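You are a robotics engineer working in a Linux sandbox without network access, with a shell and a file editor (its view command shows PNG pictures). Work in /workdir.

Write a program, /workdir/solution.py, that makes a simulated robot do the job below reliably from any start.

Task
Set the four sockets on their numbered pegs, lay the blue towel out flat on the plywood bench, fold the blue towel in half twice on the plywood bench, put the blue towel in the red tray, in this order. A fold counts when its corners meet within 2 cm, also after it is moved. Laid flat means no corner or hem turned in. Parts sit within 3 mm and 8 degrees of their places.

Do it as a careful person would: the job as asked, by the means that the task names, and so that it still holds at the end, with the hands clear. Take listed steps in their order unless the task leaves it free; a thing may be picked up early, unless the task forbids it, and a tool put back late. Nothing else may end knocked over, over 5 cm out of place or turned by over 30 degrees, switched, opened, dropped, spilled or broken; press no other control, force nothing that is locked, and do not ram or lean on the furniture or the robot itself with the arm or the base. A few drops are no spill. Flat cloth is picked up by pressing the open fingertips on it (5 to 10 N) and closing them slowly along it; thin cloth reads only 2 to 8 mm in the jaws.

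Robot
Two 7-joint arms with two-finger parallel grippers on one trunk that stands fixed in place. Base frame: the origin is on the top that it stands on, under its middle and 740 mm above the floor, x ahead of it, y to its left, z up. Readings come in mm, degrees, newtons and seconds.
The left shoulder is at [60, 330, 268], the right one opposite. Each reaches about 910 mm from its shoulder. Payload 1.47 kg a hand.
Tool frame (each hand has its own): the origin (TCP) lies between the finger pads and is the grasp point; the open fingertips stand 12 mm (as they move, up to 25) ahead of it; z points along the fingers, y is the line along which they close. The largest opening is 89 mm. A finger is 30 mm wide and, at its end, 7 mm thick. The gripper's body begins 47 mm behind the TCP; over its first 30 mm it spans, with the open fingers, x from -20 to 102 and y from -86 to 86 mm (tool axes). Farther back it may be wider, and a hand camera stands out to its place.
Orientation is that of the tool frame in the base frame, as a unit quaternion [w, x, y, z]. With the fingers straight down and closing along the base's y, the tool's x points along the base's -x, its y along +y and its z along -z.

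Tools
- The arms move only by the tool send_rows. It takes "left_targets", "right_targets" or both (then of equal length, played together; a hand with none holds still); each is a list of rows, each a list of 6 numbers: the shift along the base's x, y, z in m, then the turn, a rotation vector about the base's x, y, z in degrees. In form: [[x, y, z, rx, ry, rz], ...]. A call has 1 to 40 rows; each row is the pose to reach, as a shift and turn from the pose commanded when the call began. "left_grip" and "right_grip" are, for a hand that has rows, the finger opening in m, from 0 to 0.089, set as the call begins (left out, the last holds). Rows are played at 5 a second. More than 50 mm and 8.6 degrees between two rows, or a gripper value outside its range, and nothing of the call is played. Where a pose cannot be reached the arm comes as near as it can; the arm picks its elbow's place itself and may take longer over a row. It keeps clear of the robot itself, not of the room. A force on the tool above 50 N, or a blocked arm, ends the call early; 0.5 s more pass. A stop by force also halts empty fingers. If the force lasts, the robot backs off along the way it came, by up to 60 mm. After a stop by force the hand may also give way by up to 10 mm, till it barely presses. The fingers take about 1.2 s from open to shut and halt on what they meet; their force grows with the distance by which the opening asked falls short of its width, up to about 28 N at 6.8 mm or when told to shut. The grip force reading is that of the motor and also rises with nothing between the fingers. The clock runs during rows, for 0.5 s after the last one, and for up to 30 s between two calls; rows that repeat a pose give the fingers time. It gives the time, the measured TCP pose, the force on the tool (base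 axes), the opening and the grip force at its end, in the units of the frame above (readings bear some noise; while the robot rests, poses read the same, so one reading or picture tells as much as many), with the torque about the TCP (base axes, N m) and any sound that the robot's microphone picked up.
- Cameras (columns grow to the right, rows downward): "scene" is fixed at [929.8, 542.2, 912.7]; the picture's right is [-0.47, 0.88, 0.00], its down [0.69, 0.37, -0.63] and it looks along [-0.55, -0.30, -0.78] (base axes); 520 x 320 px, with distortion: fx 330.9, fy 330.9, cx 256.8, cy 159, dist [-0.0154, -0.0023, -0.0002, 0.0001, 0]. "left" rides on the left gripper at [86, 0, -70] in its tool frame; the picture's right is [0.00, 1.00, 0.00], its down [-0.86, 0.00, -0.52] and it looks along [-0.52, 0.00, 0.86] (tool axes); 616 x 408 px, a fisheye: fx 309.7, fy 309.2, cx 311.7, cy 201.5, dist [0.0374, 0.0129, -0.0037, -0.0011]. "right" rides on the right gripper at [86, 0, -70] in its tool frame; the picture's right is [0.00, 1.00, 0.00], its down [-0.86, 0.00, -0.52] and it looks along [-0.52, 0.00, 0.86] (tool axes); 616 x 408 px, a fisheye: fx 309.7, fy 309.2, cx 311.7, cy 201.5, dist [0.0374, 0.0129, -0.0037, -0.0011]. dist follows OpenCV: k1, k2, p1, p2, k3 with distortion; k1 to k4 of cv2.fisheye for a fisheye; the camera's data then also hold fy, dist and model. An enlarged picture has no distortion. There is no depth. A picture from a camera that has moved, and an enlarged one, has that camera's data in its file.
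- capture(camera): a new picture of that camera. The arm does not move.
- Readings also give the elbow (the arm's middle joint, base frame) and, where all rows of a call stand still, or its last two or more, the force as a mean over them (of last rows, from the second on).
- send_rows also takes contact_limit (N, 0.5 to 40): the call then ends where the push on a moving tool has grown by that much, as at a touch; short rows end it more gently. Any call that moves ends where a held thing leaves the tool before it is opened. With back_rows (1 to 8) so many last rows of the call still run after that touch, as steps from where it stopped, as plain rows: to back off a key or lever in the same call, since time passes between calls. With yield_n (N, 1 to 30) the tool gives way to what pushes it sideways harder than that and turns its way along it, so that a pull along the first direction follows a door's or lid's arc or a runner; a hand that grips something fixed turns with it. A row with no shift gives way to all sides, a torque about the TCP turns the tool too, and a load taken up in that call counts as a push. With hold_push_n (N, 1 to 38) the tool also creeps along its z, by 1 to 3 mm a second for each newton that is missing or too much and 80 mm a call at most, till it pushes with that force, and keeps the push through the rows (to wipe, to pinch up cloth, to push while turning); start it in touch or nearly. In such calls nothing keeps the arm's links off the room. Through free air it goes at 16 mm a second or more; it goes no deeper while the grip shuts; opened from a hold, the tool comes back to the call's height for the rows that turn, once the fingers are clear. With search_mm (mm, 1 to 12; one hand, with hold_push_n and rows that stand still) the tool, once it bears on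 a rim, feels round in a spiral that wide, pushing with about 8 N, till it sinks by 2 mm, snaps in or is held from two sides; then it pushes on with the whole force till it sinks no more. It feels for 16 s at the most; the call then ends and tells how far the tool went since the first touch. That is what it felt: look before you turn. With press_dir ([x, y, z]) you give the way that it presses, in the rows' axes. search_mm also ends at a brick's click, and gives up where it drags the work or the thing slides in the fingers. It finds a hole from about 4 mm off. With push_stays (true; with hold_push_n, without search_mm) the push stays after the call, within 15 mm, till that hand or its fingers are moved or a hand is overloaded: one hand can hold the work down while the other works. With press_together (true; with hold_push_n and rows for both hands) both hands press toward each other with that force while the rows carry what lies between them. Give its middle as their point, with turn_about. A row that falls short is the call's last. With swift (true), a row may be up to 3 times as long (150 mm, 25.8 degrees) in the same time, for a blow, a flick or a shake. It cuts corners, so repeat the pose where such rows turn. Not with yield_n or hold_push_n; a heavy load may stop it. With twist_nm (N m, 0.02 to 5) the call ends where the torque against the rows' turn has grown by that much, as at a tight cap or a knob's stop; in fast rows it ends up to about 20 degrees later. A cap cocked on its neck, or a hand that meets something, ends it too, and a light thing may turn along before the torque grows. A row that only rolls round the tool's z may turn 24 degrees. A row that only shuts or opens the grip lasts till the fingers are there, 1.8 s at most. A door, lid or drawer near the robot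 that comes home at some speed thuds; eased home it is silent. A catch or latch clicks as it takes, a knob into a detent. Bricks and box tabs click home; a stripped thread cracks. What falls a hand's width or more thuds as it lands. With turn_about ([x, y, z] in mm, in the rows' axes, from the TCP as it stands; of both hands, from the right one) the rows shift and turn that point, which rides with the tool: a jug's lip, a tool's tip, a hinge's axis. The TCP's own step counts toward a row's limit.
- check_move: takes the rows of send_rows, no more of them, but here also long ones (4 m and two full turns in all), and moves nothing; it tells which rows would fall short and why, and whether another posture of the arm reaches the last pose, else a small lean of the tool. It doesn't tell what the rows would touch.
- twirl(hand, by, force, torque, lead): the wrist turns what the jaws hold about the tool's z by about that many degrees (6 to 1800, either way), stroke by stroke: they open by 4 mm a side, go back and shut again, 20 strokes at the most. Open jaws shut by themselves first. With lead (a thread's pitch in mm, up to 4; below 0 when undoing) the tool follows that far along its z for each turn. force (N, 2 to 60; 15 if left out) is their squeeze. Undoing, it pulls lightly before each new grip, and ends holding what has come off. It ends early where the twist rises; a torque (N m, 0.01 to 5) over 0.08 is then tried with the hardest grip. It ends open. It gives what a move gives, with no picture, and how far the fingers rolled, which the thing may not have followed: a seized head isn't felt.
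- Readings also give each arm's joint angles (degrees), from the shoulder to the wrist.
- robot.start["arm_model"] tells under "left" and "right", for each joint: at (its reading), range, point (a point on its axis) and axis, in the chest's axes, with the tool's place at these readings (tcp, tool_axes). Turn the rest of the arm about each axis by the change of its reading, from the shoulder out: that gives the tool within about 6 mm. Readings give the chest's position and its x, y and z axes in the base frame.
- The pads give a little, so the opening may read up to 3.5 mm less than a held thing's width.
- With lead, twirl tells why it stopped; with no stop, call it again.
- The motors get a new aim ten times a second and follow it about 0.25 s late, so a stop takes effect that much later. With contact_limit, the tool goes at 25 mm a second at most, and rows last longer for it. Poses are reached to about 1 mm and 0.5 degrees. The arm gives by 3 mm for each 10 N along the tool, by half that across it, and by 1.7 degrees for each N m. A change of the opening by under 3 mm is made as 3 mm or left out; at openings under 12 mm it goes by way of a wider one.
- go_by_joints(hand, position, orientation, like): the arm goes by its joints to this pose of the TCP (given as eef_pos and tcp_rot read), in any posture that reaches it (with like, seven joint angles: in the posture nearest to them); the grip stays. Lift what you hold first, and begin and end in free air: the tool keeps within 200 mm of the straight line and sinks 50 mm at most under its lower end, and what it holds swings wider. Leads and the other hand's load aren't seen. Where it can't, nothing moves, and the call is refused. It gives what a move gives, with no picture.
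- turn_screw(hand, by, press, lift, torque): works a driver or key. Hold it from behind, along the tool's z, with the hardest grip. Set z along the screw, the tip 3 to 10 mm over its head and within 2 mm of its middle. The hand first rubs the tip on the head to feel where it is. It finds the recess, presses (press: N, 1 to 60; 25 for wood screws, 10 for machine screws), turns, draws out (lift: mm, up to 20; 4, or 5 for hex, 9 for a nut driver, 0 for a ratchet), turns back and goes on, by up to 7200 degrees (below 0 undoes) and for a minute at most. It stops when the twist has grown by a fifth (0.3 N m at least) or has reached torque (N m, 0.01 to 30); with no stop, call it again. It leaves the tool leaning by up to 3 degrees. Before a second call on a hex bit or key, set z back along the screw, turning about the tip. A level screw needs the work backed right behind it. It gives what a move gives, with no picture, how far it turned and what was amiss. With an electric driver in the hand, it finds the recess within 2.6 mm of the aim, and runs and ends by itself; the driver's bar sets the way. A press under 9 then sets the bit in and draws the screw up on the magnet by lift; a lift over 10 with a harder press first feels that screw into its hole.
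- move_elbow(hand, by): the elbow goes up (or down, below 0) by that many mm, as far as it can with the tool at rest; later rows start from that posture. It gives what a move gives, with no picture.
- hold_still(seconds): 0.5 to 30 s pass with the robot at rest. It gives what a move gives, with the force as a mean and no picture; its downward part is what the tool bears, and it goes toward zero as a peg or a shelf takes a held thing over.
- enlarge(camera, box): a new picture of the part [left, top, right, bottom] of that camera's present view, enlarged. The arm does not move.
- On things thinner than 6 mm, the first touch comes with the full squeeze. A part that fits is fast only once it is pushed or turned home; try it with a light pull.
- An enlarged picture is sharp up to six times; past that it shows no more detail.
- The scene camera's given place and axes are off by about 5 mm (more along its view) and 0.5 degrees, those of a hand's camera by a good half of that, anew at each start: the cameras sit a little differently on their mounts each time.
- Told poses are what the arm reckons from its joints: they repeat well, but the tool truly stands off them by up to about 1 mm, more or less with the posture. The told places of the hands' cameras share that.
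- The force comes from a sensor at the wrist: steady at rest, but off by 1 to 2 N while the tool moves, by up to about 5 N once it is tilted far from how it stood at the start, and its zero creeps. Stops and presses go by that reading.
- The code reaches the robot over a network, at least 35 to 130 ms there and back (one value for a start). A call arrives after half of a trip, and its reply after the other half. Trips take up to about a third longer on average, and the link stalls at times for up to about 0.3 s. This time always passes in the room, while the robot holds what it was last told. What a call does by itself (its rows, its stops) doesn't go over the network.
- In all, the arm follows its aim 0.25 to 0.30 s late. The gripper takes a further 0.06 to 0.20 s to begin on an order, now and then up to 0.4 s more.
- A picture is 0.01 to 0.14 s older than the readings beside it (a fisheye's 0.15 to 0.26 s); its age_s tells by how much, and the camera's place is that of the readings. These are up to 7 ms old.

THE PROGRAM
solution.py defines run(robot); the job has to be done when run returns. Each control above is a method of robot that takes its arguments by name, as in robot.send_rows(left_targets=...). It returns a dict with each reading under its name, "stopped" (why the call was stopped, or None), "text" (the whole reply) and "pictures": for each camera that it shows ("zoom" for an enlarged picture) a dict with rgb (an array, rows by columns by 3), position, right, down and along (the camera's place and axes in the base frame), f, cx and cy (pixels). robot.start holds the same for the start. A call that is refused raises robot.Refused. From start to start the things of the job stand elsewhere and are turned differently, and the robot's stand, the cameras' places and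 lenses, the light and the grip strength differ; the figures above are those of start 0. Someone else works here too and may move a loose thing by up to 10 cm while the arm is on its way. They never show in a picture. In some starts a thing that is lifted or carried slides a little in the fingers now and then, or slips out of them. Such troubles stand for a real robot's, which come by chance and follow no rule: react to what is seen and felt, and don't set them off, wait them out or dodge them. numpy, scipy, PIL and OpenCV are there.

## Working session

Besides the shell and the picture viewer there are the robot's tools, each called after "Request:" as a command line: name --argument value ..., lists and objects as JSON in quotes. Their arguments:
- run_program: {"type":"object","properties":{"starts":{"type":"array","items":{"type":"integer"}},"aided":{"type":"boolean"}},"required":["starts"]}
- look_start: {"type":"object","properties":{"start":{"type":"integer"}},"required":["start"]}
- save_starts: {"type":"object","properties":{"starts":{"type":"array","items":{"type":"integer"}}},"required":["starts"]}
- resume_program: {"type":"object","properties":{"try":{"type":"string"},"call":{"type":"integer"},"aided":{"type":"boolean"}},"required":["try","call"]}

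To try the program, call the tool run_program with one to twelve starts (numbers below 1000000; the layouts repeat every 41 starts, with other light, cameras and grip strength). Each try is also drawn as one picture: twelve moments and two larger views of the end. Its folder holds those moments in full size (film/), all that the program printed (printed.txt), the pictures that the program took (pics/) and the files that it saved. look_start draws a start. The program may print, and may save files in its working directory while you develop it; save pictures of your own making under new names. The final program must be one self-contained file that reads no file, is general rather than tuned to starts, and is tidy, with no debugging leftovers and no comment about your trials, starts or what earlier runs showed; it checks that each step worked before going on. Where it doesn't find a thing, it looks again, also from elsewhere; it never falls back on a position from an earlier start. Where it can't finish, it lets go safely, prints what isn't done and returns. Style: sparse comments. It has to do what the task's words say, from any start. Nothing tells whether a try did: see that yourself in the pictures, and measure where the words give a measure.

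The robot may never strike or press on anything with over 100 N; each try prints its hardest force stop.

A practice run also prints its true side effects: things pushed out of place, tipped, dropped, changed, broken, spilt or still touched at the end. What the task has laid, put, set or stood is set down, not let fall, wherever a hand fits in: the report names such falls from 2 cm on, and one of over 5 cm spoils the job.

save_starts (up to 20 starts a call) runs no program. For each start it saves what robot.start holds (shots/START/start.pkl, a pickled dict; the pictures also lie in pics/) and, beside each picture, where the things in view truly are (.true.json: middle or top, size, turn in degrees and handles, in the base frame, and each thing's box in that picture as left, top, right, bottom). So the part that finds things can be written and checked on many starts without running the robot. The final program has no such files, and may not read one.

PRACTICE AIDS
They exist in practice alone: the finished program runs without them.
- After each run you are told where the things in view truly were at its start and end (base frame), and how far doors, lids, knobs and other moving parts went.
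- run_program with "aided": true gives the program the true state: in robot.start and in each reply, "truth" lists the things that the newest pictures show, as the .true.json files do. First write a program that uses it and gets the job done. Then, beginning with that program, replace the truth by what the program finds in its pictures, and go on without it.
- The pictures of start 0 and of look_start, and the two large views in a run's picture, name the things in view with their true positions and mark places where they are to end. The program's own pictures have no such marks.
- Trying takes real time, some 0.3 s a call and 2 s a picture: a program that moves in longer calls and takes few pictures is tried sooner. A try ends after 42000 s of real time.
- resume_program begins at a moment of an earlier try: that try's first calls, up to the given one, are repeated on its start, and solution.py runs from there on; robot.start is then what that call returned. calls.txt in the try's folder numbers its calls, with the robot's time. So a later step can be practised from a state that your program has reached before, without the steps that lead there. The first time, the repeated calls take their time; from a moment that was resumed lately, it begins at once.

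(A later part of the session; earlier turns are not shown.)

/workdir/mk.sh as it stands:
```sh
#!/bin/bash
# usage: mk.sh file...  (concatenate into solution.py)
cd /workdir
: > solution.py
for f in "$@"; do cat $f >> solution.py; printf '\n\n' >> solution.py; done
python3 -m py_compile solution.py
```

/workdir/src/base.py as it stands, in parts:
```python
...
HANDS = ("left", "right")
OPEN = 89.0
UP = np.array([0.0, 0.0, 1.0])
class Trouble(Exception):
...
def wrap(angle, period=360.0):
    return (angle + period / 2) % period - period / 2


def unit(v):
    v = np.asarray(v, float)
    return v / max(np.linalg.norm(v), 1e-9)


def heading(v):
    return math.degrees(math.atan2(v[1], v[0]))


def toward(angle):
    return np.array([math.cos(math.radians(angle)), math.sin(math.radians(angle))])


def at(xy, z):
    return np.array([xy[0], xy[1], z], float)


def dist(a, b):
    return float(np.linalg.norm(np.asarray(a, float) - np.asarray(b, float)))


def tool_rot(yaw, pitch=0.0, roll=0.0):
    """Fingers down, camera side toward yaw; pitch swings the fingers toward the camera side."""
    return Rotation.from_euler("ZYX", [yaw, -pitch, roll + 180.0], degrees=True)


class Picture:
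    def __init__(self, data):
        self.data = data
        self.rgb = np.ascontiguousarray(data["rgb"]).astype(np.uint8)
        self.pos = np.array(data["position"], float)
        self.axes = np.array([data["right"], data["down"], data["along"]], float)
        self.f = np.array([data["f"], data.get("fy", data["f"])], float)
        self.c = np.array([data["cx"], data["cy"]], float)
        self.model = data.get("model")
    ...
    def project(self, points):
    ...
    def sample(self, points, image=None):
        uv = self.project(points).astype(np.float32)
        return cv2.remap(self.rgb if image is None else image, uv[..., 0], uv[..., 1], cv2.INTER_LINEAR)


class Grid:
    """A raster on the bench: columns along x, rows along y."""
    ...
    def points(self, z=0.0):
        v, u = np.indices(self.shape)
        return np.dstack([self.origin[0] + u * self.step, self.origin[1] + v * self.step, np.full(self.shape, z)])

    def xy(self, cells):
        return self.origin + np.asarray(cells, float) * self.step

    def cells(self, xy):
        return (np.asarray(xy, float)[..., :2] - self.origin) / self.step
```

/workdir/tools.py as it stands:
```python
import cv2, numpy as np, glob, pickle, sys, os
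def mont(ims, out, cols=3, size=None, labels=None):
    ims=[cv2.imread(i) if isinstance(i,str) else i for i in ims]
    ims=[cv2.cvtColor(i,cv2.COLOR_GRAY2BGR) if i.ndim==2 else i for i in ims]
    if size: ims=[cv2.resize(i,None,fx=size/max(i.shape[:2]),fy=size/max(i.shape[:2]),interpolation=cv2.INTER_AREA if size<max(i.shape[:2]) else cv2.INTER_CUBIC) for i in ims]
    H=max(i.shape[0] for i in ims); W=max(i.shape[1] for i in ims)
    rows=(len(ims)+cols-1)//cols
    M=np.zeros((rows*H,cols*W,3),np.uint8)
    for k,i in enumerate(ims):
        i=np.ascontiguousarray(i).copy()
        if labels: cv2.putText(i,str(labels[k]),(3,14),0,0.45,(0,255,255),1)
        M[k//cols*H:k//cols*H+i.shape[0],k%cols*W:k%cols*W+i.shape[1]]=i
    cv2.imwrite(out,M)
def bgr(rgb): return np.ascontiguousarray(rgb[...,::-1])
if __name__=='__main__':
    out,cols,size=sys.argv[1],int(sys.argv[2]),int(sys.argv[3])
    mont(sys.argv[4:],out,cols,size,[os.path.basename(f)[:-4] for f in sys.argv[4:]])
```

View /workdir/tmp/a.png

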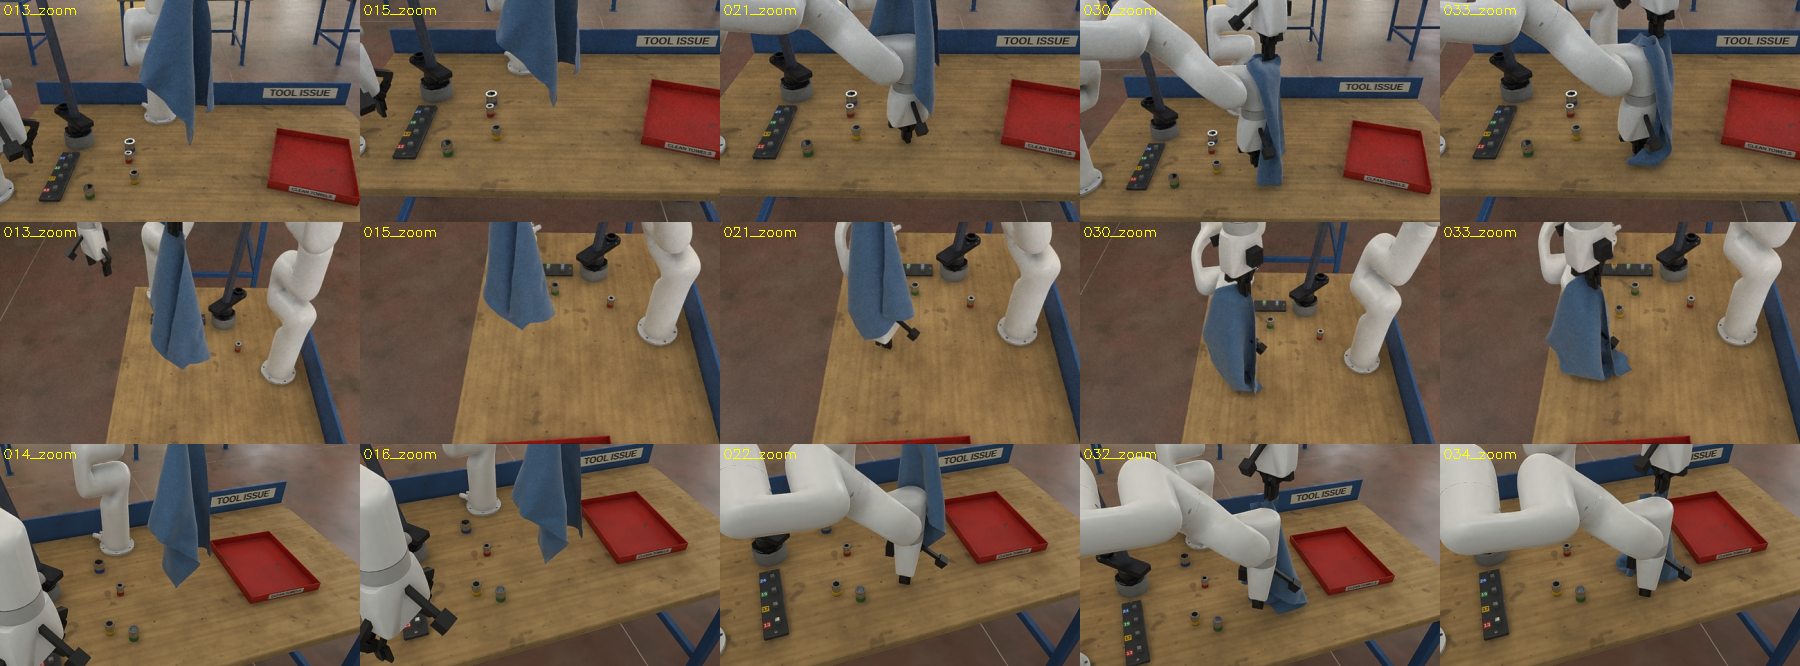

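```bash
cd /workdir; python3 - <<'EOF'
import re
s=open('src/base.py').read()
old=s[s.index('def tool_rot'):s.index('class Picture')]
s=s.replace(old,'''def across(v):
    return np.array([-v[1], v[0]])


def pose(xy, z, yaw, lean=(0.0, 0.0)):
    """Position, heading of the camera side, and the level direction (degrees long) in which the fingers swing."""
    return np.array([xy[0], xy[1], z, yaw, lean[0], lean[1]], float)


def swing(lean):
    return Rotation.from_rotvec([lean[1], -lean[0], 0.0], degrees=True)


def tool_rot(p):
    return swing(p[4:]) * Rotation.from_euler("ZX", [p[3], 180.0], degrees=True)


''')
open('src/base.py','w').write(s)
EOF
cat > src/arms.py <<'EOF'
class Arms:
    """Both arms in absolute terms. Yaw is not wrapped, so that it follows the last joint."""

    def __init__(self, robot):
        self.robot = robot
        self.now = {}
        self.aim = {}
        self.note(robot.start)
        model = robot.start["arm_model"]
        self.shoulder = {h: np.array(model[h]["point"][0]) + robot.start["chest position"] for h in HANDS}
        for hand in HANDS:
            sign = -np.sign(model[hand]["axis"][0][2])
            self.aim[hand] = pose(self.pos(hand), 0, self.azimuth(hand, self.pos(hand)) + sign * self.joints(hand)[6])
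            self.settle(hand)

    def note(self, reply):
        self.now.update({k: v for k, v in reply.items() if k != "pictures"})
        return reply

    def pos(self, hand):
        return np.array(self.now[hand + "_eef_pos"], float)

    def rot(self, hand):
        w, x, y, z = self.now[hand + "_tcp_rot"]
        return Rotation.from_quat([x, y, z, w])

    def force(self, hand):
        return np.array(self.now[hand + "_wrist_force"], float)

    def width(self, hand):
        return float(self.now[hand + "_grip_width"])

    def joints(self, hand):
        return np.array(self.now[hand + "_joint angles"], float)

    def outward(self, hand, xy):
        return unit(np.asarray(xy[:2]) - self.shoulder[hand][:2])

    def azimuth(self, hand, xy):
        return heading(self.outward(hand, xy))

    def radius(self, hand, xy):
        return dist(xy[:2], self.shoulder[hand][:2])

    def stretch(self, hand, p):
        """Distance from the shoulder to the wrist."""
        wrist = p[:3] + swing(p[4:]).apply(at(-76 * self.outward(hand, p), 247))
        return dist(wrist, self.shoulder[hand])

    def settle(self, hand):
        """Take the measured pose as the commanded one."""
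        rot = self.rot(hand)
        fingers = rot.apply(UP)
        lean = unit(fingers[:2]) * math.degrees(math.acos(np.clip(-fingers[2], -1, 1)))
        yaw = heading((swing(lean).inv() * rot).apply([1, 0, 0]))
        old = self.aim[hand][3]
        self.aim[hand] = pose(self.pos(hand), self.pos(hand)[2], old + wrap(yaw - old), lean)

    def easy_yaw(self, hand, xy, yaw, period=360.0):
        """The equivalent of yaw that keeps the last joint nearest its middle."""
        middle = self.azimuth(hand, xy)
        return middle + wrap(yaw - middle, period)

    def here(self, hand, xy=None, z=None, yaw=None, lean=None):
        now = self.aim[hand]
        return pose(now if xy is None else xy, now[2] if z is None else z,
                    now[3] if yaw is None else yaw, now[4:] if lean is None else lean)

    def rows(self, hand, poses):
        start = self.aim[hand]
        back = tool_rot(start).inv()
        return [[float(v) for v in np.r_[(p[:3] - start[:3]) / 1000, (tool_rot(p) * back).as_rotvec(degrees=True)]]
                for p in poses]

    def send(self, tracks, grips=None, **options):
        """One call; tracks maps a hand to its poses, row by row. Tells whether it was cut short."""
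        for hand, poses in tracks.items():
            options[hand + "_targets"] = self.rows(hand, poses)
        for hand, opening in (grips or {}).items():
            options[hand + "_grip"] = float(np.clip(opening, 0, OPEN)) / 1000
        reply = self.note(self.robot.send_rows(**options))
        halt = reply["stopped"] or next((key for key in reply if "out of reach" in key), None)
        for hand, poses in tracks.items():
            self.aim[hand] = np.array(poses[-1], float)
            if halt or "hold_push_n" in options:
                self.settle(hand)
        return halt

    def tracks(self, ways, speed):
        """Rows through the way points of each hand, leg by leg in step."""
        here = {h: self.aim[h] for h in ways}
        tracks = {h: [] for h in ways}
        for leg in range(len(next(iter(ways.values())))):
            count = 1
            for h in ways:
                step = ways[h][leg] - here[h]
                count = max(count, math.ceil(np.linalg.norm(step[:3]) / min(speed / 5, 48)),
                            math.ceil((abs(step[3]) + np.linalg.norm(step[4:])) / 8.4))
            for h in ways:
                tracks[h] += list(np.linspace(here[h], ways[h][leg], count + 1)[1:])
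                here[h] = ways[h][leg]
        return tracks

    def attempt(self, ways, speed=240.0, grips=None, **options):
        tracks = self.tracks(ways, speed)
        while True:
            total = len(next(iter(tracks.values())))
            count = 1
            while count < min(40, total) and all(
                    np.abs(t[count][3:] - self.aim[h][3:]).sum() < 170 for h, t in tracks.items()):
                count += 1
            halt = self.send({h: t[:count] for h, t in tracks.items()}, grips, **options)
            if halt or count == total:
                return halt
            tracks, grips = {h: t[count:] for h, t in tracks.items()}, None

    def follow(self, ways, **options):
        halt = self.attempt(ways, **options)
        if halt:
            raise Trouble("a move was cut short: " + halt)

    def move(self, hand, *way, grip=None, **options):
        self.follow({hand: list(way)}, grips=None if grip is None else {hand: grip}, **options)

    def grip(self, hands, opening, rows=1, **options):
        hands = [hands] if isinstance(hands, str) else hands
        return self.send({h: [self.aim[h]] * rows for h in hands}, {h: opening for h in hands}, **options)

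    def wait(self, seconds):
        self.note(self.robot.hold_still(seconds=seconds))

    def look(self, camera):
        return Picture(self.note(self.robot.capture(camera=camera))["pictures"][camera])

    def zoom(self, camera, box):
        return Picture(self.note(self.robot.enlarge(camera=camera, box=[int(v) for v in box]))["pictures"]["zoom"])
EOF
cat > src/dbg.py <<'EOF'
import pickle, time
np.set_printoptions(suppress=True, precision=1, linewidth=250)
_n = [0]
_log = open("log.txt", "a")
def log(*a):
    print(*a, file=_log, flush=True)
def keep(name, obj):
    _n[0] += 1
    if isinstance(obj, Picture):
        obj = obj.data
    pickle.dump(obj, open(f"{_n[0]:03d}_{name}.pkl", "wb"))
def truth(A, word):
    return [t for t in A.now.get("truth", []) if word in t["name"]]
def brief(A, hand, tag=""):
    log(tag, hand[0], "t", A.now["t"], A.pos(hand), A.aim[hand][3:].round(), "F", A.force(hand), "w", A.width(hand), A.now[hand+"_grip_force"], "q", A.joints(hand).round().astype(int), "ez", A.now[hand+"_elbow"][2])
def towel_truth(A, tag=""):
    for t in truth(A, "towel"):
        log(tag, "towel", np.array(t["own_corners"]).astype(int).tolist(), t["lies_open"], t["top_z"])
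def snap(A, centre=(380, 120, 50), half=330, name="s"):
    if not hasattr(A, "scene0"):
        A.scene0 = Picture(A.robot.start["pictures"]["scene"]) if "scene" in A.robot.start.get("pictures", {}) else A.look("scene")
    p = A.scene0
    uv = p.project(np.array(centre, float)); r = half * p.f[0] / dist(centre, p.pos)
    z = A.zoom("scene", [max(0, uv[0]-r), max(0, uv[1]-r), min(p.w, uv[0]+r), min(p.h, uv[1]+r)])
    towel_truth(A, name)
    return z
def corners(A):
    return np.array(truth(A, "towel")[0]["own_corners"])
EOF
cat > exp/prim.py <<'EOF'
def pinch(A, h, xy, cdir, opening=40, yaw=None, push=7):
    if yaw is None: yaw = A.easy_yaw(h, xy, cdir + 90, 180)
    z = max(A.pos(h)[2], 130)
    A.move(h, A.here(h, z=z), pose(xy, 130, yaw), pose(xy, 45, yaw), grip=opening)
    A.attempt({h: [pose(xy, 20, yaw)]}, contact_limit=4)
    A.grip(h, 0, rows=2, hold_push_n=push); brief(A, h, "pinched")
    A.grip(h, 0)
def tension(A, e, limit=3.0, step=5, most=20):
    L, R = HANDS
    for i in range(most):
        A.follow({L: [A.here(L, A.aim[L][:2]+e*step)], R: [A.here(R, A.aim[R][:2]-e*step)]})
        f = (A.force(R)-A.force(L))[:2] @ e / 2
        log("span", round(dist(A.pos(L), A.pos(R))), round(f, 1), A.width(L), A.width(R))
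        if f > limit: break
EOF
cat > exp/e4.py <<'EOF'
def run(robot):
    A = Arms(robot)
    L, R = HANDS
    A.move(R, pose([330, -380], 250, 0))
    tw = truth(A, "towel")[0]
    C = corners(A); mid = np.array(tw["centre"][:2])
    k = int(np.argmax(np.linalg.norm(C[:, :2]-mid, axis=1)))
    d = unit(mid - C[k, :2])
    pinch(A, L, C[k, :2] + 18*d, heading(d))
    a = np.array([300, 330]); b = np.array([440, -40])
    A.move(L, A.here(L, z=150), A.here(L, [380, 140], 450), A.here(L, b, 540, lean=45*A.outward(L, b))); brief(A, L)
    A.wait(1); snap(A, (380, 140, 250))
    A.move(L, A.here(L, b+[0,10], 490), A.here(L, a+[-20,60], 40, lean=[0,0]), speed=150); brief(A, L)
    snap(A)
    C = corners(A); j = (k+2) % 4
    d = unit(A.pos(L)[:2] - C[j, :2])
    pinch(A, R, C[j, :2] + 18*d, heading(d))
    snap(A)
    D = 400
    m = np.array([400, 100]); e = toward(110)
    A.follow({L: [A.here(L, z=150), A.here(L, m+e*D/2, 330)], R: [A.here(R, z=150), A.here(R, m-e*D/2, 330)]}, speed=150); brief(A, L); brief(A, R)
    tension(A, e, 1.5)
    snap(A, (380, 140, 200))
    n = toward(20)
    A.follow({h: [A.here(h, A.aim[h][:2]-n*130, 300), A.here(h, A.aim[h][:2]-n*130, 270), A.here(h, A.aim[h][:2]+n*130, 35)] for h in HANDS}, speed=150); brief(A, L); brief(A, R)
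    snap(A)
EOF
./mk.sh src/base.py src/arms.py src/dbg.py exp/prim.py exp/e4.py; cat > last.sh <<'EOF'
#!/bin/bash
ls -d /workdir/runs/* | sort -t/ -k4 -n | tail -${1:-1}
EOF
chmod +x last.sh
```

```text
(no output)
```

Request:
run_program --starts '[1,4,12]' --aided true

```text
start 1: the program ran to its end; ended at 52 s after 24 calls; force stops 0; side effects: shop towel is still touched; picture: runs/010_start1/film.png
truly, at the start (base frame, mm): thirteen millimetre socket middle [214.0, 53.0, 19.0], turned 105.0 degrees; seventeen millimetre socket middle [307.0, 3.0, 19.0], turned -24.0 degrees; nineteen millimetre socket middle [269.0, -128.0, 19.0], turned 45.0 degrees; twenty-four millimetre socket middle [165.0, 97.0, 19.0], turned -89.0 degrees; blue towel middle [378.0, 228.0, 15.0], its own corners [[322.0, 214.0, 1.0], [474.0, 193.0, 1.0], [456.0, 256.0, 13.0], [237.0, 257.0, 1.0]], 25% lying open; plywood bench top [318.0, 247.0, 0.0], turned 45.0 degrees; red tray top [630.0, 457.0, 4.0], turned 27.0 degrees; red tray middle [630.0, 457.0, 15.0], turned 27.0 degrees
truly, at the end (base frame, mm): thirteen millimetre socket middle [214.0, 53.0, 19.0], turned 105.0 degrees; seventeen millimetre socket middle [307.0, 3.0, 19.0], turned -24.0 degrees; nineteen millimetre socket middle [269.0, -128.0, 19.0], turned 45.0 degrees; twenty-four millimetre socket middle [165.0, 97.0, 19.0], turned -89.0 degrees; blue towel middle [460.0, 158.0, 7.0], its own corners [[266.0, 172.0, 3.0], [598.0, -56.0, 4.0], [347.0, 40.0, 1.0], [403.0, 356.0, 13.0]], 55% lying open; plywood bench top [318.0, 247.0, 0.0], turned 45.0 degrees; red tray top [630.0, 457.0, 4.0], turned 27.0 degrees; red tray middle [630.0, 457.0, 15.0], turned 27.0 degrees

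start 4: the program ran to its end; ended at 52 s after 25 calls; force stops 0; side effects: shop towel is still touched; picture: runs/010_start4/film.png
truly, at the start (base frame, mm): thirteen millimetre socket middle [206.0, 113.0, 19.0], turned -134.0 degrees; seventeen millimetre socket middle [261.0, -33.0, 19.0], turned -46.0 degrees; nineteen millimetre socket middle [329.0, -20.0, 19.0], turned -150.0 degrees; twenty-four millimetre socket middle [84.0, 179.0, 19.0], turned 121.0 degrees; blue towel middle [428.0, 205.0, 19.0], its own corners [[410.0, 175.0, 1.0], [549.0, 215.0, 1.0], [517.0, 263.0, 1.0], [284.0, 240.0, 1.0]], 27% lying open; plywood bench top [318.0, 247.0, 0.0], turned 45.0 degrees; red tray top [557.0, 451.0, 4.0], turned 43.0 degrees; red tray middle [557.0, 451.0, 15.0], turned 43.0 degrees
truly, at the end (base frame, mm): thirteen millimetre socket middle [206.0, 113.0, 19.0], turned -134.0 degrees; seventeen millimetre socket middle [261.0, -33.0, 19.0], turned -46.0 degrees; nineteen millimetre socket middle [329.0, -20.0, 19.0], turned -150.0 degrees; twenty-four millimetre socket middle [84.0, 179.0, 19.0], turned 121.0 degrees; blue towel middle [466.0, 153.0, 7.0], its own corners [[273.0, 141.0, 1.0], [598.0, -62.0, 10.0], [352.0, 49.0, 1.0], [423.0, 366.0, 23.0]], 57% lying open; plywood bench top [318.0, 247.0, 0.0], turned 45.0 degrees; red tray top [557.0, 451.0, 4.0], turned 43.0 degrees; red tray middle [557.0, 451.0, 15.0], turned 43.0 degrees

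start 12: the program ran to its end; ended at 52 s after 25 calls; force stops 0; side effects: shop towel is still touched; picture: runs/010_start12/film.png
truly, at the start (base frame, mm): thirteen millimetre socket middle [83.0, 152.0, 19.0], turned -66.0 degrees; seventeen millimetre socket middle [284.0, 19.0, 19.0], turned 42.0 degrees; nineteen millimetre socket middle [172.0, -24.0, 19.0], turned 4.0 degrees; twenty-four millimetre socket middle [104.0, -234.0, 19.0], turned -85.0 degrees; blue towel middle [453.0, 164.0, 20.0], its own corners [[422.0, 130.0, 1.0], [567.0, 170.0, 1.0], [521.0, 231.0, 13.0], [301.0, 167.0, 1.0]], 26% lying open; plywood bench top [318.0, 247.0, 0.0], turned 45.0 degrees; red tray top [655.0, 463.0, 4.0], turned 50.0 degrees; red tray middle [655.0, 463.0, 15.0], turned 50.0 degrees
truly, at the end (base frame, mm): thirteen millimetre socket middle [83.0, 152.0, 19.0], turned -66.0 degrees; seventeen millimetre socket middle [284.0, 19.0, 19.0], turned 42.0 degrees; nineteen millimetre socket middle [172.0, -24.0, 19.0], turned 4.0 degrees; twenty-four millimetre socket middle [104.0, -234.0, 19.0], turned -85.0 degrees; blue towel middle [461.0, 146.0, 5.0], its own corners [[260.0, 161.0, 2.0], [586.0, -70.0, 16.0], [359.0, 53.0, 1.0], [407.0, 322.0, 8.0]], 54% lying open; plywood bench top [318.0, 247.0, 0.0], turned 45.0 degrees; red tray top [655.0, 463.0, 4.0], turned 50.0 degrees; red tray middle [655.0, 463.0, 15.0], turned 50.0 degrees
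```

```bash
cd /workdir; cat $(./last.sh)/log.txt; python3 tools.py tmp/a.png 5 380 $(for d in $(./last.sh 3); do ls $d/pics/*zoom.png; done)
```

```text
pinched l t 19.1 [302.1 235.3  27.7] [-104.    0.   -0.] F [-0.4  0.1  5.8] w 2.3 27.1 q [ 30 -13 -11 172  -7  21 -78] ez 565.1
 l t 23.9 [438.8 -39.5 537.2] [-104.   32.  -31.] F [0.2 0.2 0. ] w 2.3 26.9 q [ 37 -17   6 104   4  48 -62] ez 563.0
s towel [[433, -59, 289], [475, -66, 71], [479, 4, 156], [422, -39, 506]] 0.14 536.0
 l t 31.0 [278.8 390.1  37.3] [-104.    0.    0.] F [0.  0.  0.4] w 2.3 25.9 q [   5  -25  -29  176  -26   29 -102] ez 552.0
s towel [[347, 215, 18], [474, 29, 5], [440, 158, 1], [227, 375, 1]] 0.42 33.0
pinched r t 39.5 [465.6  46.3  25.6] [29.  0.  1.] F [-1.3  1.2  6.7] w 2.3 27.8 q [ 18  35  27 108 -22  41  29] ez 479.9
s towel [[349, 208, 21], [466, 47, 6], [444, 155, 1], [227, 375, 1]] 0.42 35.0
 l t 44.4 [330.3 287.9 327.4] [-104.    0.    0.] F [ 0.1 -0.2 -0.1] w 2.3 26.2 q [ 18 -41  -7 135  -4  86 -90] ez 524.1
 r t 44.4 [468.1 -88.4 324.4] [29.  0.  1.] F [0.  0.5 0. ] w 2.3 28.2 q [  2  -1  28 103   1  78   1] ez 562.0
span 412 0.5 2.3 2.3
span 421 0.7 2.3 2.3
span 431 1.3 2.3 2.3
span 440 2.0 2.3 2.3
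s towel [[355, 172, 77], [475, -107, 305], [382, 37, 130], [287, 313, 285]] 0.26 319.0
 l t 52.0 [445.4 350.8  32.9] [-104.    0.    0.] F [ 0.3 -1.6  0.6] w 2.3 26.5 q [  16    8  -18  146    5   27 -111] ez 551.9
 r t 52.0 [597.7 -61.8  30. ] [29.  0.  1.] F [-0.2  1.5  0.4] w 2.3 28.0 q [  9  42  21  95 -19  47   9] ez 455.0
s towel [[273, 141, 1], [598, -62, 11], [352, 49, 1], [422, 366, 23]] 0.58 40.0
```

View /workdir/tmp/a.png

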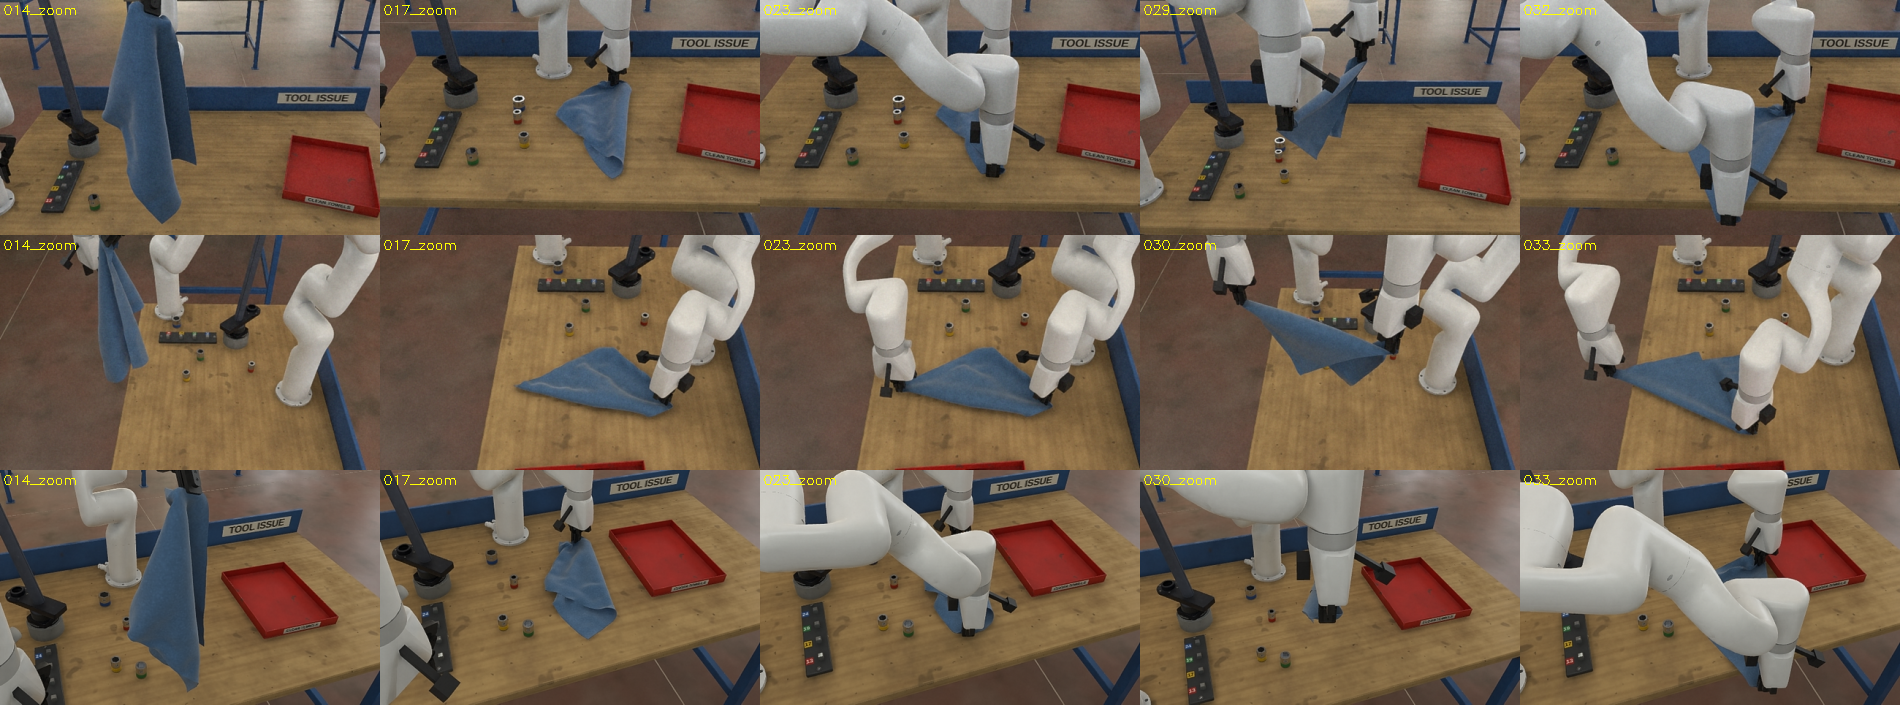

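```bash
cd /workdir; cat > last.sh <<'EOF'
#!/bin/bash
# folders of the newest run
n=$(ls /workdir/runs | sort -n | tail -1 | cut -d_ -f1)
ls -d /workdir/runs/${n}_* | sort -V
EOF
cat > exp/e5.py <<'EOF'
def top(A, h, xy, yaw=None, z=430):
    if yaw is None: yaw = A.azimuth(h, xy)
    p = pose(xy, z, yaw, 25*toward(yaw))
    p[:2] -= tool_rot(p).apply([86, 0, -70])[:2] - 50*toward(yaw)
    A.move(h, A.here(h, z=max(200, A.aim[h][2])), p, grip=OPEN)
    P = A.look(h); keep("top", P); towel_truth(A, "top")
def run(robot):
    A = Arms(robot) if "arm_model" in robot.start else None
    L, R = HANDS
    A.grip(L, 40); A.move(L, A.here(L, z=130))
    snap(A)
    C = corners(A)
    d = unit(unit(C[1, :2]-C[0, :2]) + unit(C[3, :2]-C[0, :2]))
    pinch(A, L, C[0, :2] + 18*d, heading(d))
    D = 340
    m = np.array([450, 150]); e = toward(125)
    A.follow({L: [A.here(L, z=150), A.here(L, m+e*D/2, 350)], R: [A.here(R, z=150), A.here(R, m-e*D/2, 350)]}, speed=150); brief(A, L); brief(A, R)
    tension(A, e, 1.0)
    snap(A, (380, 140, 200))
    n = toward(35)
    A.follow({h: [A.here(h, A.aim[h][:2]+n*60, 340), A.here(h, A.aim[h][:2]+n*60, 290), A.here(h, A.aim[h][:2]-n*150, 100), A.here(h, A.aim[h][:2]-n*170, 30)] for h in HANDS}, speed=150); brief(A, L); brief(A, R)
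    snap(A)
    A.grip(HANDS, 40)
    A.follow({h: [A.here(h, z=200)] for h in HANDS})
    A.move(R, pose([330, -380], 250, 0))
    snap(A)
    top(A, L, [420, 150])
EOF
./mk.sh src/base.py src/arms.py src/dbg.py exp/prim.py exp/e5.py; tail -2 runs/010_start1/calls.txt
```

```text
23 51.6 s send_rows
24 51.7 s enlarge
```

Request:
resume_program --try "runs/010_start1" --call 24 --aided true

```text
start 1: the program crashed; ended at 74 s after 19 calls; force stops 0; side effects: shop towel is still touched; picture: runs/011_start1/film.png
truly, at the start (base frame, mm): thirteen millimetre socket middle [214.0, 53.0, 19.0], turned 105.0 degrees; seventeen millimetre socket middle [307.0, 3.0, 19.0], turned -24.0 degrees; nineteen millimetre socket middle [269.0, -128.0, 19.0], turned 45.0 degrees; twenty-four millimetre socket middle [165.0, 97.0, 19.0], turned -89.0 degrees; blue towel middle [378.0, 228.0, 15.0], its own corners [[322.0, 214.0, 1.0], [474.0, 193.0, 1.0], [456.0, 256.0, 13.0], [237.0, 257.0, 1.0]], 25% lying open; plywood bench top [318.0, 247.0, 0.0], turned 45.0 degrees; red tray top [630.0, 457.0, 4.0], turned 27.0 degrees; red tray middle [630.0, 457.0, 15.0], turned 27.0 degrees
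truly, at the end (base frame, mm): thirteen millimetre socket middle [214.0, 53.0, 19.0], turned 105.0 degrees; seventeen millimetre socket middle [307.0, 3.0, 19.0], turned -24.0 degrees; nineteen millimetre socket middle [269.0, -128.0, 19.0], turned 45.0 degrees; twenty-four millimetre socket middle [165.0, 97.0, 19.0], turned -89.0 degrees; blue towel middle [483.0, 171.0, 184.0], its own corners [[377.0, 358.0, 313.0], [608.0, 7.0, 315.0], [574.0, -37.0, 57.0], [359.0, 351.0, 33.0]], 15% lying open; plywood bench top [318.0, 247.0, 0.0], turned 45.0 degrees; red tray top [630.0, 457.0, 4.0], turned 27.0 degrees; red tray middle [630.0, 457.0, 15.0], turned 27.0 degrees
Traceback (most recent call last):
  File "solution.py", line 340, in run
    A.follow({h: [A.here(h, A.aim[h][:2]+n*60, 340), A.here(h, A.aim[h][:2]+n*60, 290), A.here(h, A.aim[h][:2]-n*150, 100), A.here(h, A.aim[h][:2]-n*170, 30)] for h in HANDS}, speed=150); brief(A, L); brief(A, R)
    ~~~~~~~~^^^^^^^^^^^^^^^^^^^^^^^^^^^^^^^^^^^^^^^^^^^^^^^^^^^^^^^^^^^^^^^^^^^^^^^^^^^^^^^^^^^^^^^^^^^^^^^^^^^^^^^^^^^^^^^^^^^^^^^^^^^^^^^^^^^^^^^^^^^^^^^^^^^^^^^^^^^^^^^^^^^^^^^^^^^^^^
  File "solution.py", line 255, in follow
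    raise Trouble("a move was cut short: " + halt)
<run_path>.Trouble: a move was cut short: right hand out of reach, approached as far as the arm can
```

```bash
cd /workdir; cat runs/011_start1/log.txt; cat runs/011_start1/calls.txt | tail -6; python3 - <<'EOF'
s=open('src/arms.py').read()
s=s.replace('''    def settle(self''','''    def reaching(self, hand, xy, z, yaw=None):
        """Fingers as nearly down as the arm's length allows."""
        yaw = self.aim[hand][3] if yaw is None else yaw
        out = self.outward(hand, xy)
        sense = 1 if self.stretch(hand, pose(xy, z, yaw)) > 400 else -1
        for lean in range(0, 64, 3):
            p = pose(xy, z, yaw, sense * lean * out)
            if 165 < self.stretch(hand, p) < 620:
                break
        return p

    def settle(self''')
open('src/arms.py','w').write(s)
s=open('exp/e5.py').read()
a=s.index('    A.grip(L, 40); A.move'); b=s.index('    n = toward(35)')
s=s[:a]+s[b:]
s=s.replace("[A.here(h, A.aim[h][:2]+n*60, 340), A.here(h, A.aim[h][:2]+n*60, 290), A.here(h, A.aim[h][:2]-n*150, 100), A.here(h, A.aim[h][:2]-n*170, 30)]","[A.reaching(h, A.aim[h][:2]+n*k, z) for k, z in ((30,340),(30,290),(-150,100),(-170,30))]")
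open('exp/e6.py','w').write(s)
EOF
./mk.sh src/base.py src/arms.py src/dbg.py exp/prim.py exp/e6.py
```

```text
s towel [[271, 172, 3], [598, -56, 4], [349, 35, 1], [393, 367, 1]] 0.57 28.0
pinched l t 60.8 [290.  175.3  26. ] [-79.   0.  -0.] F [-2.2  0.9 15.2] w 2.1 27.6 q [ 25  -9  10 168   4  20 -48] ez 566.0
 l t 64.9 [351.3 289.8 347.1] [-79.   0.  -0.] F [0.  0.1 0. ] w 2.1 27.8 q [ 19 -36  -8 129  -4  87 -66] ez 534.9
 r t 64.9 [547.1  10.4 349.9] [40. -0.  0.] F [-0.2  0.3 -0.2] w 2.5 28.1 q [22 28 20 60 -9 93 -1] ez 503.1
span 352 0.1 2.1 2.5
span 362 0.2 2.1 2.5
span 372 0.2 2.1 2.5
span 382 -0.0 2.1 2.5
span 392 0.1 2.1 2.5
span 402 0.2 2.1 2.5
span 411 0.8 2.1 2.5
span 418 3.8 2.1 2.5
s towel [[328, 324, 324], [572, -18, 324], [556, -52, 64], [326, 329, 43]] 0.1 335.0
38 68.9 s send_rows
39 69.7 s send_rows
40 70.5 s send_rows
41 71.3 s send_rows
42 71.4 s enlarge
43 74.4 s send_rows
```

Request:
resume_program --try "runs/011_start1" --call 40 --aided true

```text
start 1: the program ran to its end; ended at 84 s after 9 calls; force stops 0; side effects: none; picture: runs/012_start1/film.png
truly, at the start (base frame, mm): thirteen millimetre socket middle [214.0, 53.0, 19.0], turned 105.0 degrees; seventeen millimetre socket middle [307.0, 3.0, 19.0], turned -24.0 degrees; nineteen millimetre socket middle [269.0, -128.0, 19.0], turned 45.0 degrees; twenty-four millimetre socket middle [165.0, 97.0, 19.0], turned -89.0 degrees; blue towel middle [378.0, 228.0, 15.0], its own corners [[322.0, 214.0, 1.0], [474.0, 193.0, 1.0], [456.0, 256.0, 13.0], [237.0, 257.0, 1.0]], 25% lying open; plywood bench top [318.0, 247.0, 0.0], turned 45.0 degrees; red tray top [630.0, 457.0, 4.0], turned 27.0 degrees; red tray middle [630.0, 457.0, 15.0], turned 27.0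 degrees
truly, at the end (base frame, mm): thirteen millimetre socket middle [214.0, 53.0, 19.0], turned 105.0 degrees; seventeen millimetre socket middle [307.0, 3.0, 19.0], turned -24.0 degrees; nineteen millimetre socket middle [269.0, -128.0, 19.0], turned 45.0 degrees; twenty-four millimetre socket middle [165.0, 97.0, 19.0], turned -89.0 degrees; blue towel middle [376.0, 98.0, 4.0], its own corners [[169.0, 219.0, 12.0], [448.0, -101.0, 3.0], [583.0, -23.0, -32.0], [373.0, 359.0, 1.0]], 77% lying open; plywood bench top [318.0, 247.0, 0.0], turned 45.0 degrees; red tray top [630.0, 457.0, 4.0], turned 27.0 degrees
```

```bash
cd /workdir; d=$(./last.sh); cat $d/log.txt; python3 tools.py tmp/a.png 3 560 runs/011_start1/pics/*zoom.png $(ls $d/pics/*.png | tail -3)
```

```text
 l t 74.3 [193.7 219.4  32.2] [-79. -14.  11.] F [ 2.7 -1.7  6.8] w 1.5 28.0 q [ 31 -20  11 173   5  44 -42] ez 561.0
 r t 74.3 [ 428.3 -115.    31.4] [40.  0.  0.] F [-2.4  3.3  4. ] w 2.5 27.9 q [ 12  14  18 138  -8  29  -4] ez 541.0
s towel [[188, 226, 9], [431, -113, 6], [584, -19, -32], [374, 360, 1]] 0.73 28.0
s towel [[169, 219, 12], [448, -101, 3], [583, -23, -32], [373, 359, 1]] 0.77 29.0
top towel [[169, 219, 12], [448, -101, 3], [583, -23, -32], [373, 359, 1]] 0.77 29.0
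```

View /workdir/tmp/a.png

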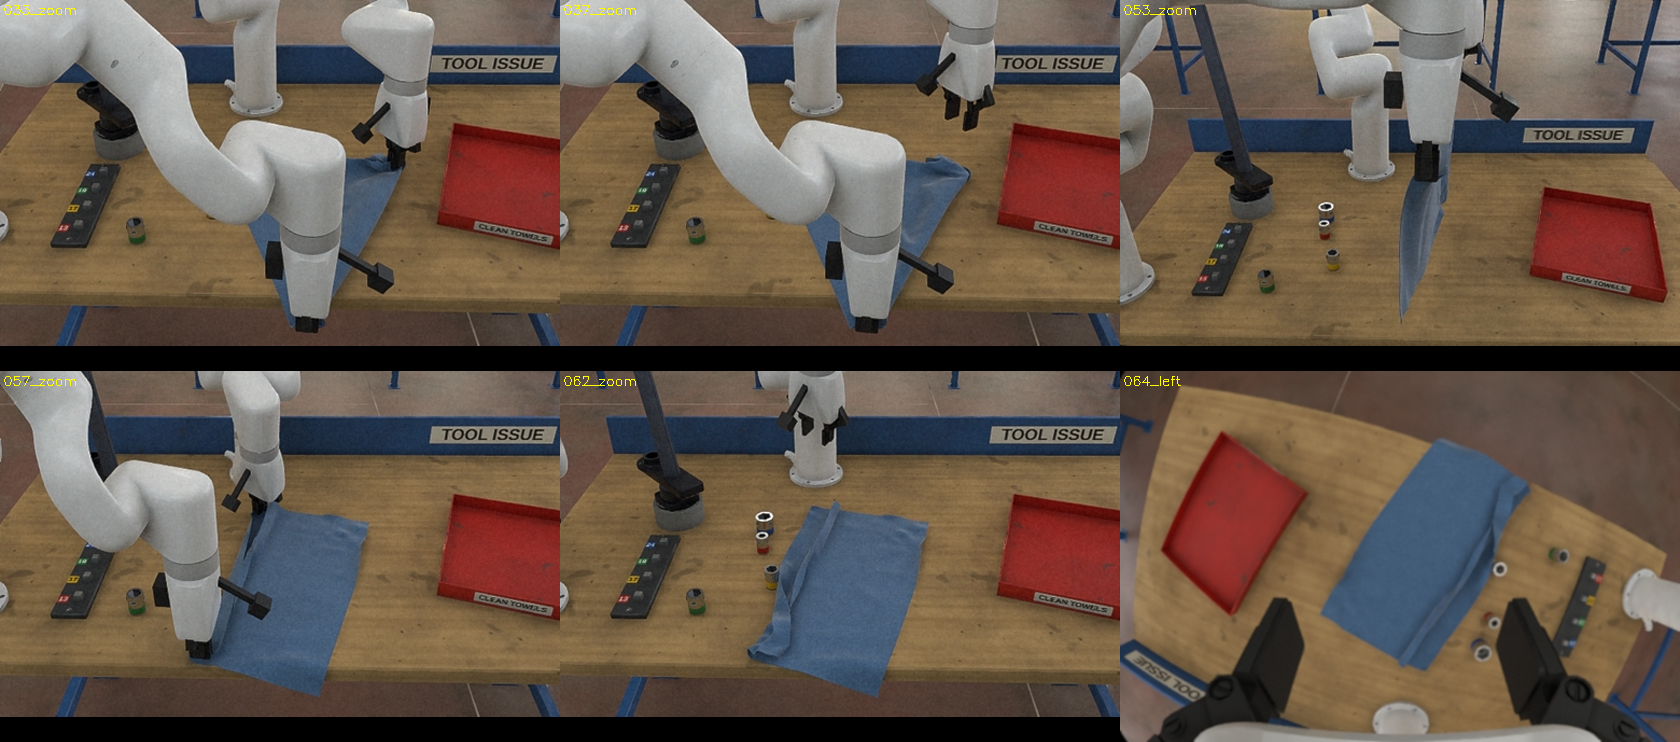

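```bash
cd /workdir; cat > t_geo.py <<'EOF'
import sys,pickle,json
sys.path.insert(0,'src')
exec(open('src/base.py').read())
from tools import *
ims=[];labs=[]
for s in (0,24,7,6,13,30,2,38):
    d=pickle.load(open(f'shots/{s}/start.pkl','rb'))
    P=Picture(d['pictures']['scene'])
    T=json.load(open(f'shots/{s}/pics/000_scene.true.json'))['things']
    b=[t for t in T if 'bench' in t['name']][0]
    G=Grid(b['top'],720,3)
    im=bgr(P.sample(G.points(0)))
    for sh,col in (((60,330),(0,255,0)),((60,-330),(0,255,255))):
        for r in (215,690): cv2.circle(im,tuple(G.cells(sh).astype(int)),r//3,col,1)
    for x in range(-600,1200,100):
        for y in range(-1000,1000,100): cv2.circle(im,tuple(G.cells([x,y]).astype(int)),1 if (x,y)!=(0,0) else 3,(255,255,255),-1)
    ims.append(im[::-1]);labs.append(s)
mont(ims,'tmp/a.png',4,None,labs)
EOF
python3 t_geo.py
```

```text
(no output)
```

View /workdir/tmp/a.png

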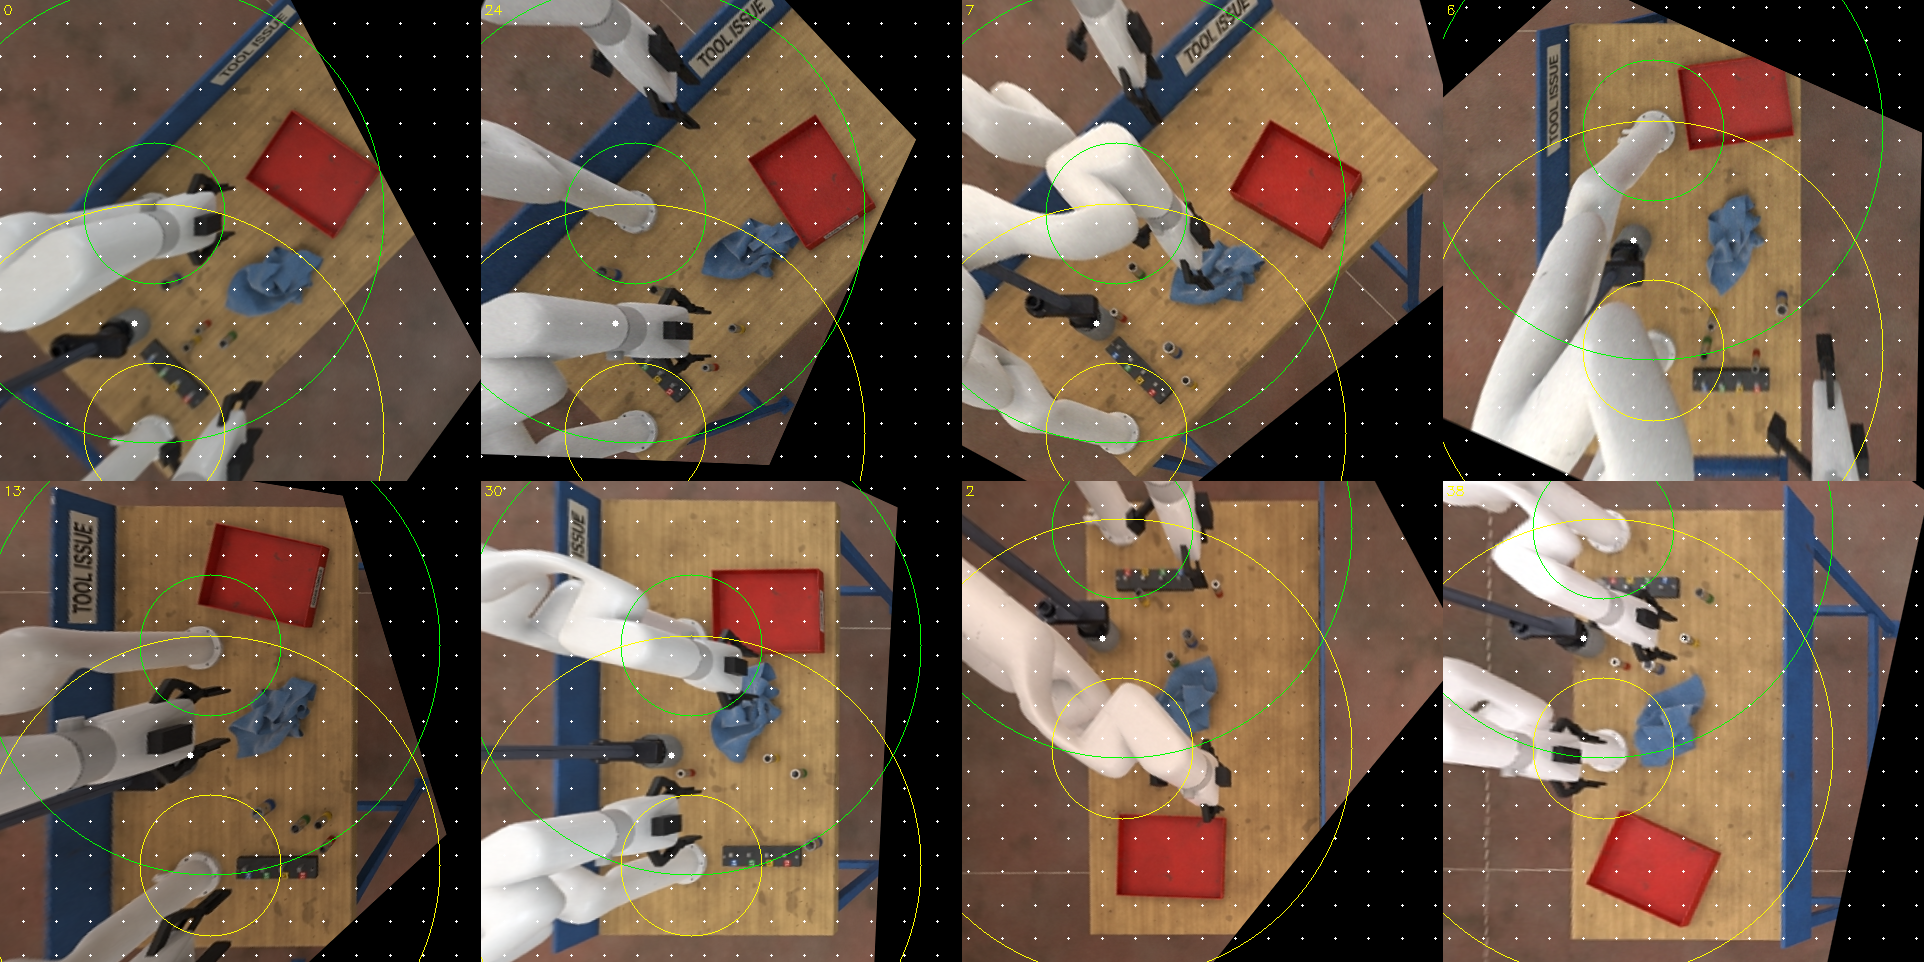

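```bash
cd /workdir; cat >> src/dbg.py <<'EOF'
def bench_xy(A, u, v):
    b = [t for t in A.robot.start["truth"] if "bench" in t["name"]][0]
    e = toward(b["yaw"])
    return np.array(b["top"][:2]) + u*e + v*across(e)
def zoom_at(A, h, P, pt, half_mm, name):
    uv = P.project(np.array(pt, float)); r = max(52, half_mm*P.f[0]/dist(pt, P.pos))
    z = A.zoom(h, [max(0, uv[0]-r), max(0, uv[1]-r), min(P.w, uv[0]+r), min(P.h, uv[1]+r)])
    keep(name, dict(z.data, truth=A.now.get("truth"), tcp=A.pos(h), aim=A.aim[h].copy(), hand=h, width=A.width(h)))
    return z
def view_pose(pt, yaw, pitch, rng, off=0):
    """camera looks at pt from distance rng; pt appears off degrees above the axis"""
    p = pose([0, 0], 0, yaw, pitch*toward(yaw))
    R = tool_rot(p)
    a = math.radians(31.2 - off)
    p[:3] = np.array(pt) - R.apply(np.array([86, 0, -70]) + rng*np.array([-math.sin(a), 0, math.cos(a)]))
    return p
EOF
cat > exp/e7.py <<'EOF'
def run(robot):
    A = Arms(robot)
    L, R = HANDS
    A.move(L, A.here(L, z=350))
    h = R
    c = bench_xy(A, -420, -140)
    for u, v, yaw, pitch, rng in ((-420, -170, 0, 0, 230), (-420, -190, -60, 0, 210), (-420, -190, 90, 0, 210), (-420, -170, 130, 15, 200), (-420, -120, 170, 0, 260), (-420, -200, 170, 25, 180)):
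        pt = at(bench_xy(A, u, v), 15)
        p = view_pose(pt, yaw, pitch, rng)
        log(p)
        r = A.attempt({h: [A.here(h, z=200), pose(p, 200, p[3], p[4:]), p]}); log(r); brief(A, h)
        P = A.look(h); keep("railfull", P)
        zoom_at(A, h, P, pt, 100, "rail")
        zoom_at(A, h, P, at(bench_xy(A, -415, -215), 20), 30, "peg")
EOF
./mk.sh src/base.py src/arms.py src/dbg.py exp/e7.py
```

```text
(no output)
```

Request:
run_program --starts '[13]' --aided true

```text
start 13: the program ran to its end; ended at 27 s after 26 calls; force stops 0; side effects: none; picture: runs/013_start13/film.png
truly, at the start (base frame, mm): thirteen millimetre socket middle [444.0, -233.0, 19.0], turned 101.0 degrees; seventeen millimetre socket middle [431.0, -165.0, 19.0], turned -53.0 degrees; nineteen millimetre socket middle [367.0, -175.0, 19.0], turned -102.0 degrees; twenty-four millimetre socket middle [262.0, -132.0, 19.0], turned -151.0 degrees; blue towel middle [294.0, 134.0, 15.0], its own corners [[261.0, 77.0, 2.0], [385.0, 172.0, 1.0], [333.0, 204.0, 15.0], [176.0, 36.0, 1.0]], 25% lying open; plywood bench top [150.0, 100.0, 0.0], turned 90.0 degrees; red tray top [254.0, 539.0, 4.0], turned 78.0 degrees; red tray middle [254.0, 539.0, 15.0], turned 78.0 degrees
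truly, at the end (base frame, mm): thirteen millimetre socket middle [444.0, -233.0, 19.0], turned 101.0 degrees; seventeen millimetre socket middle [431.0, -165.0, 19.0], turned -53.0 degrees; nineteen millimetre socket middle [367.0, -175.0, 19.0], turned -102.0 degrees; twenty-four millimetre socket middle [262.0, -132.0, 19.0], turned -151.0 degrees; blue towel middle [294.0, 134.0, 15.0], its own corners [[261.0, 77.0, 2.0], [385.0, 172.0, 1.0], [333.0, 204.0, 15.0], [176.0, 36.0, 1.0]], 25% lying open; plywood bench top [150.0, 100.0, 0.0], turned 90.0 degrees; red tray top [254.0, 539.0, 4.0], turned 78.0 degrees
```

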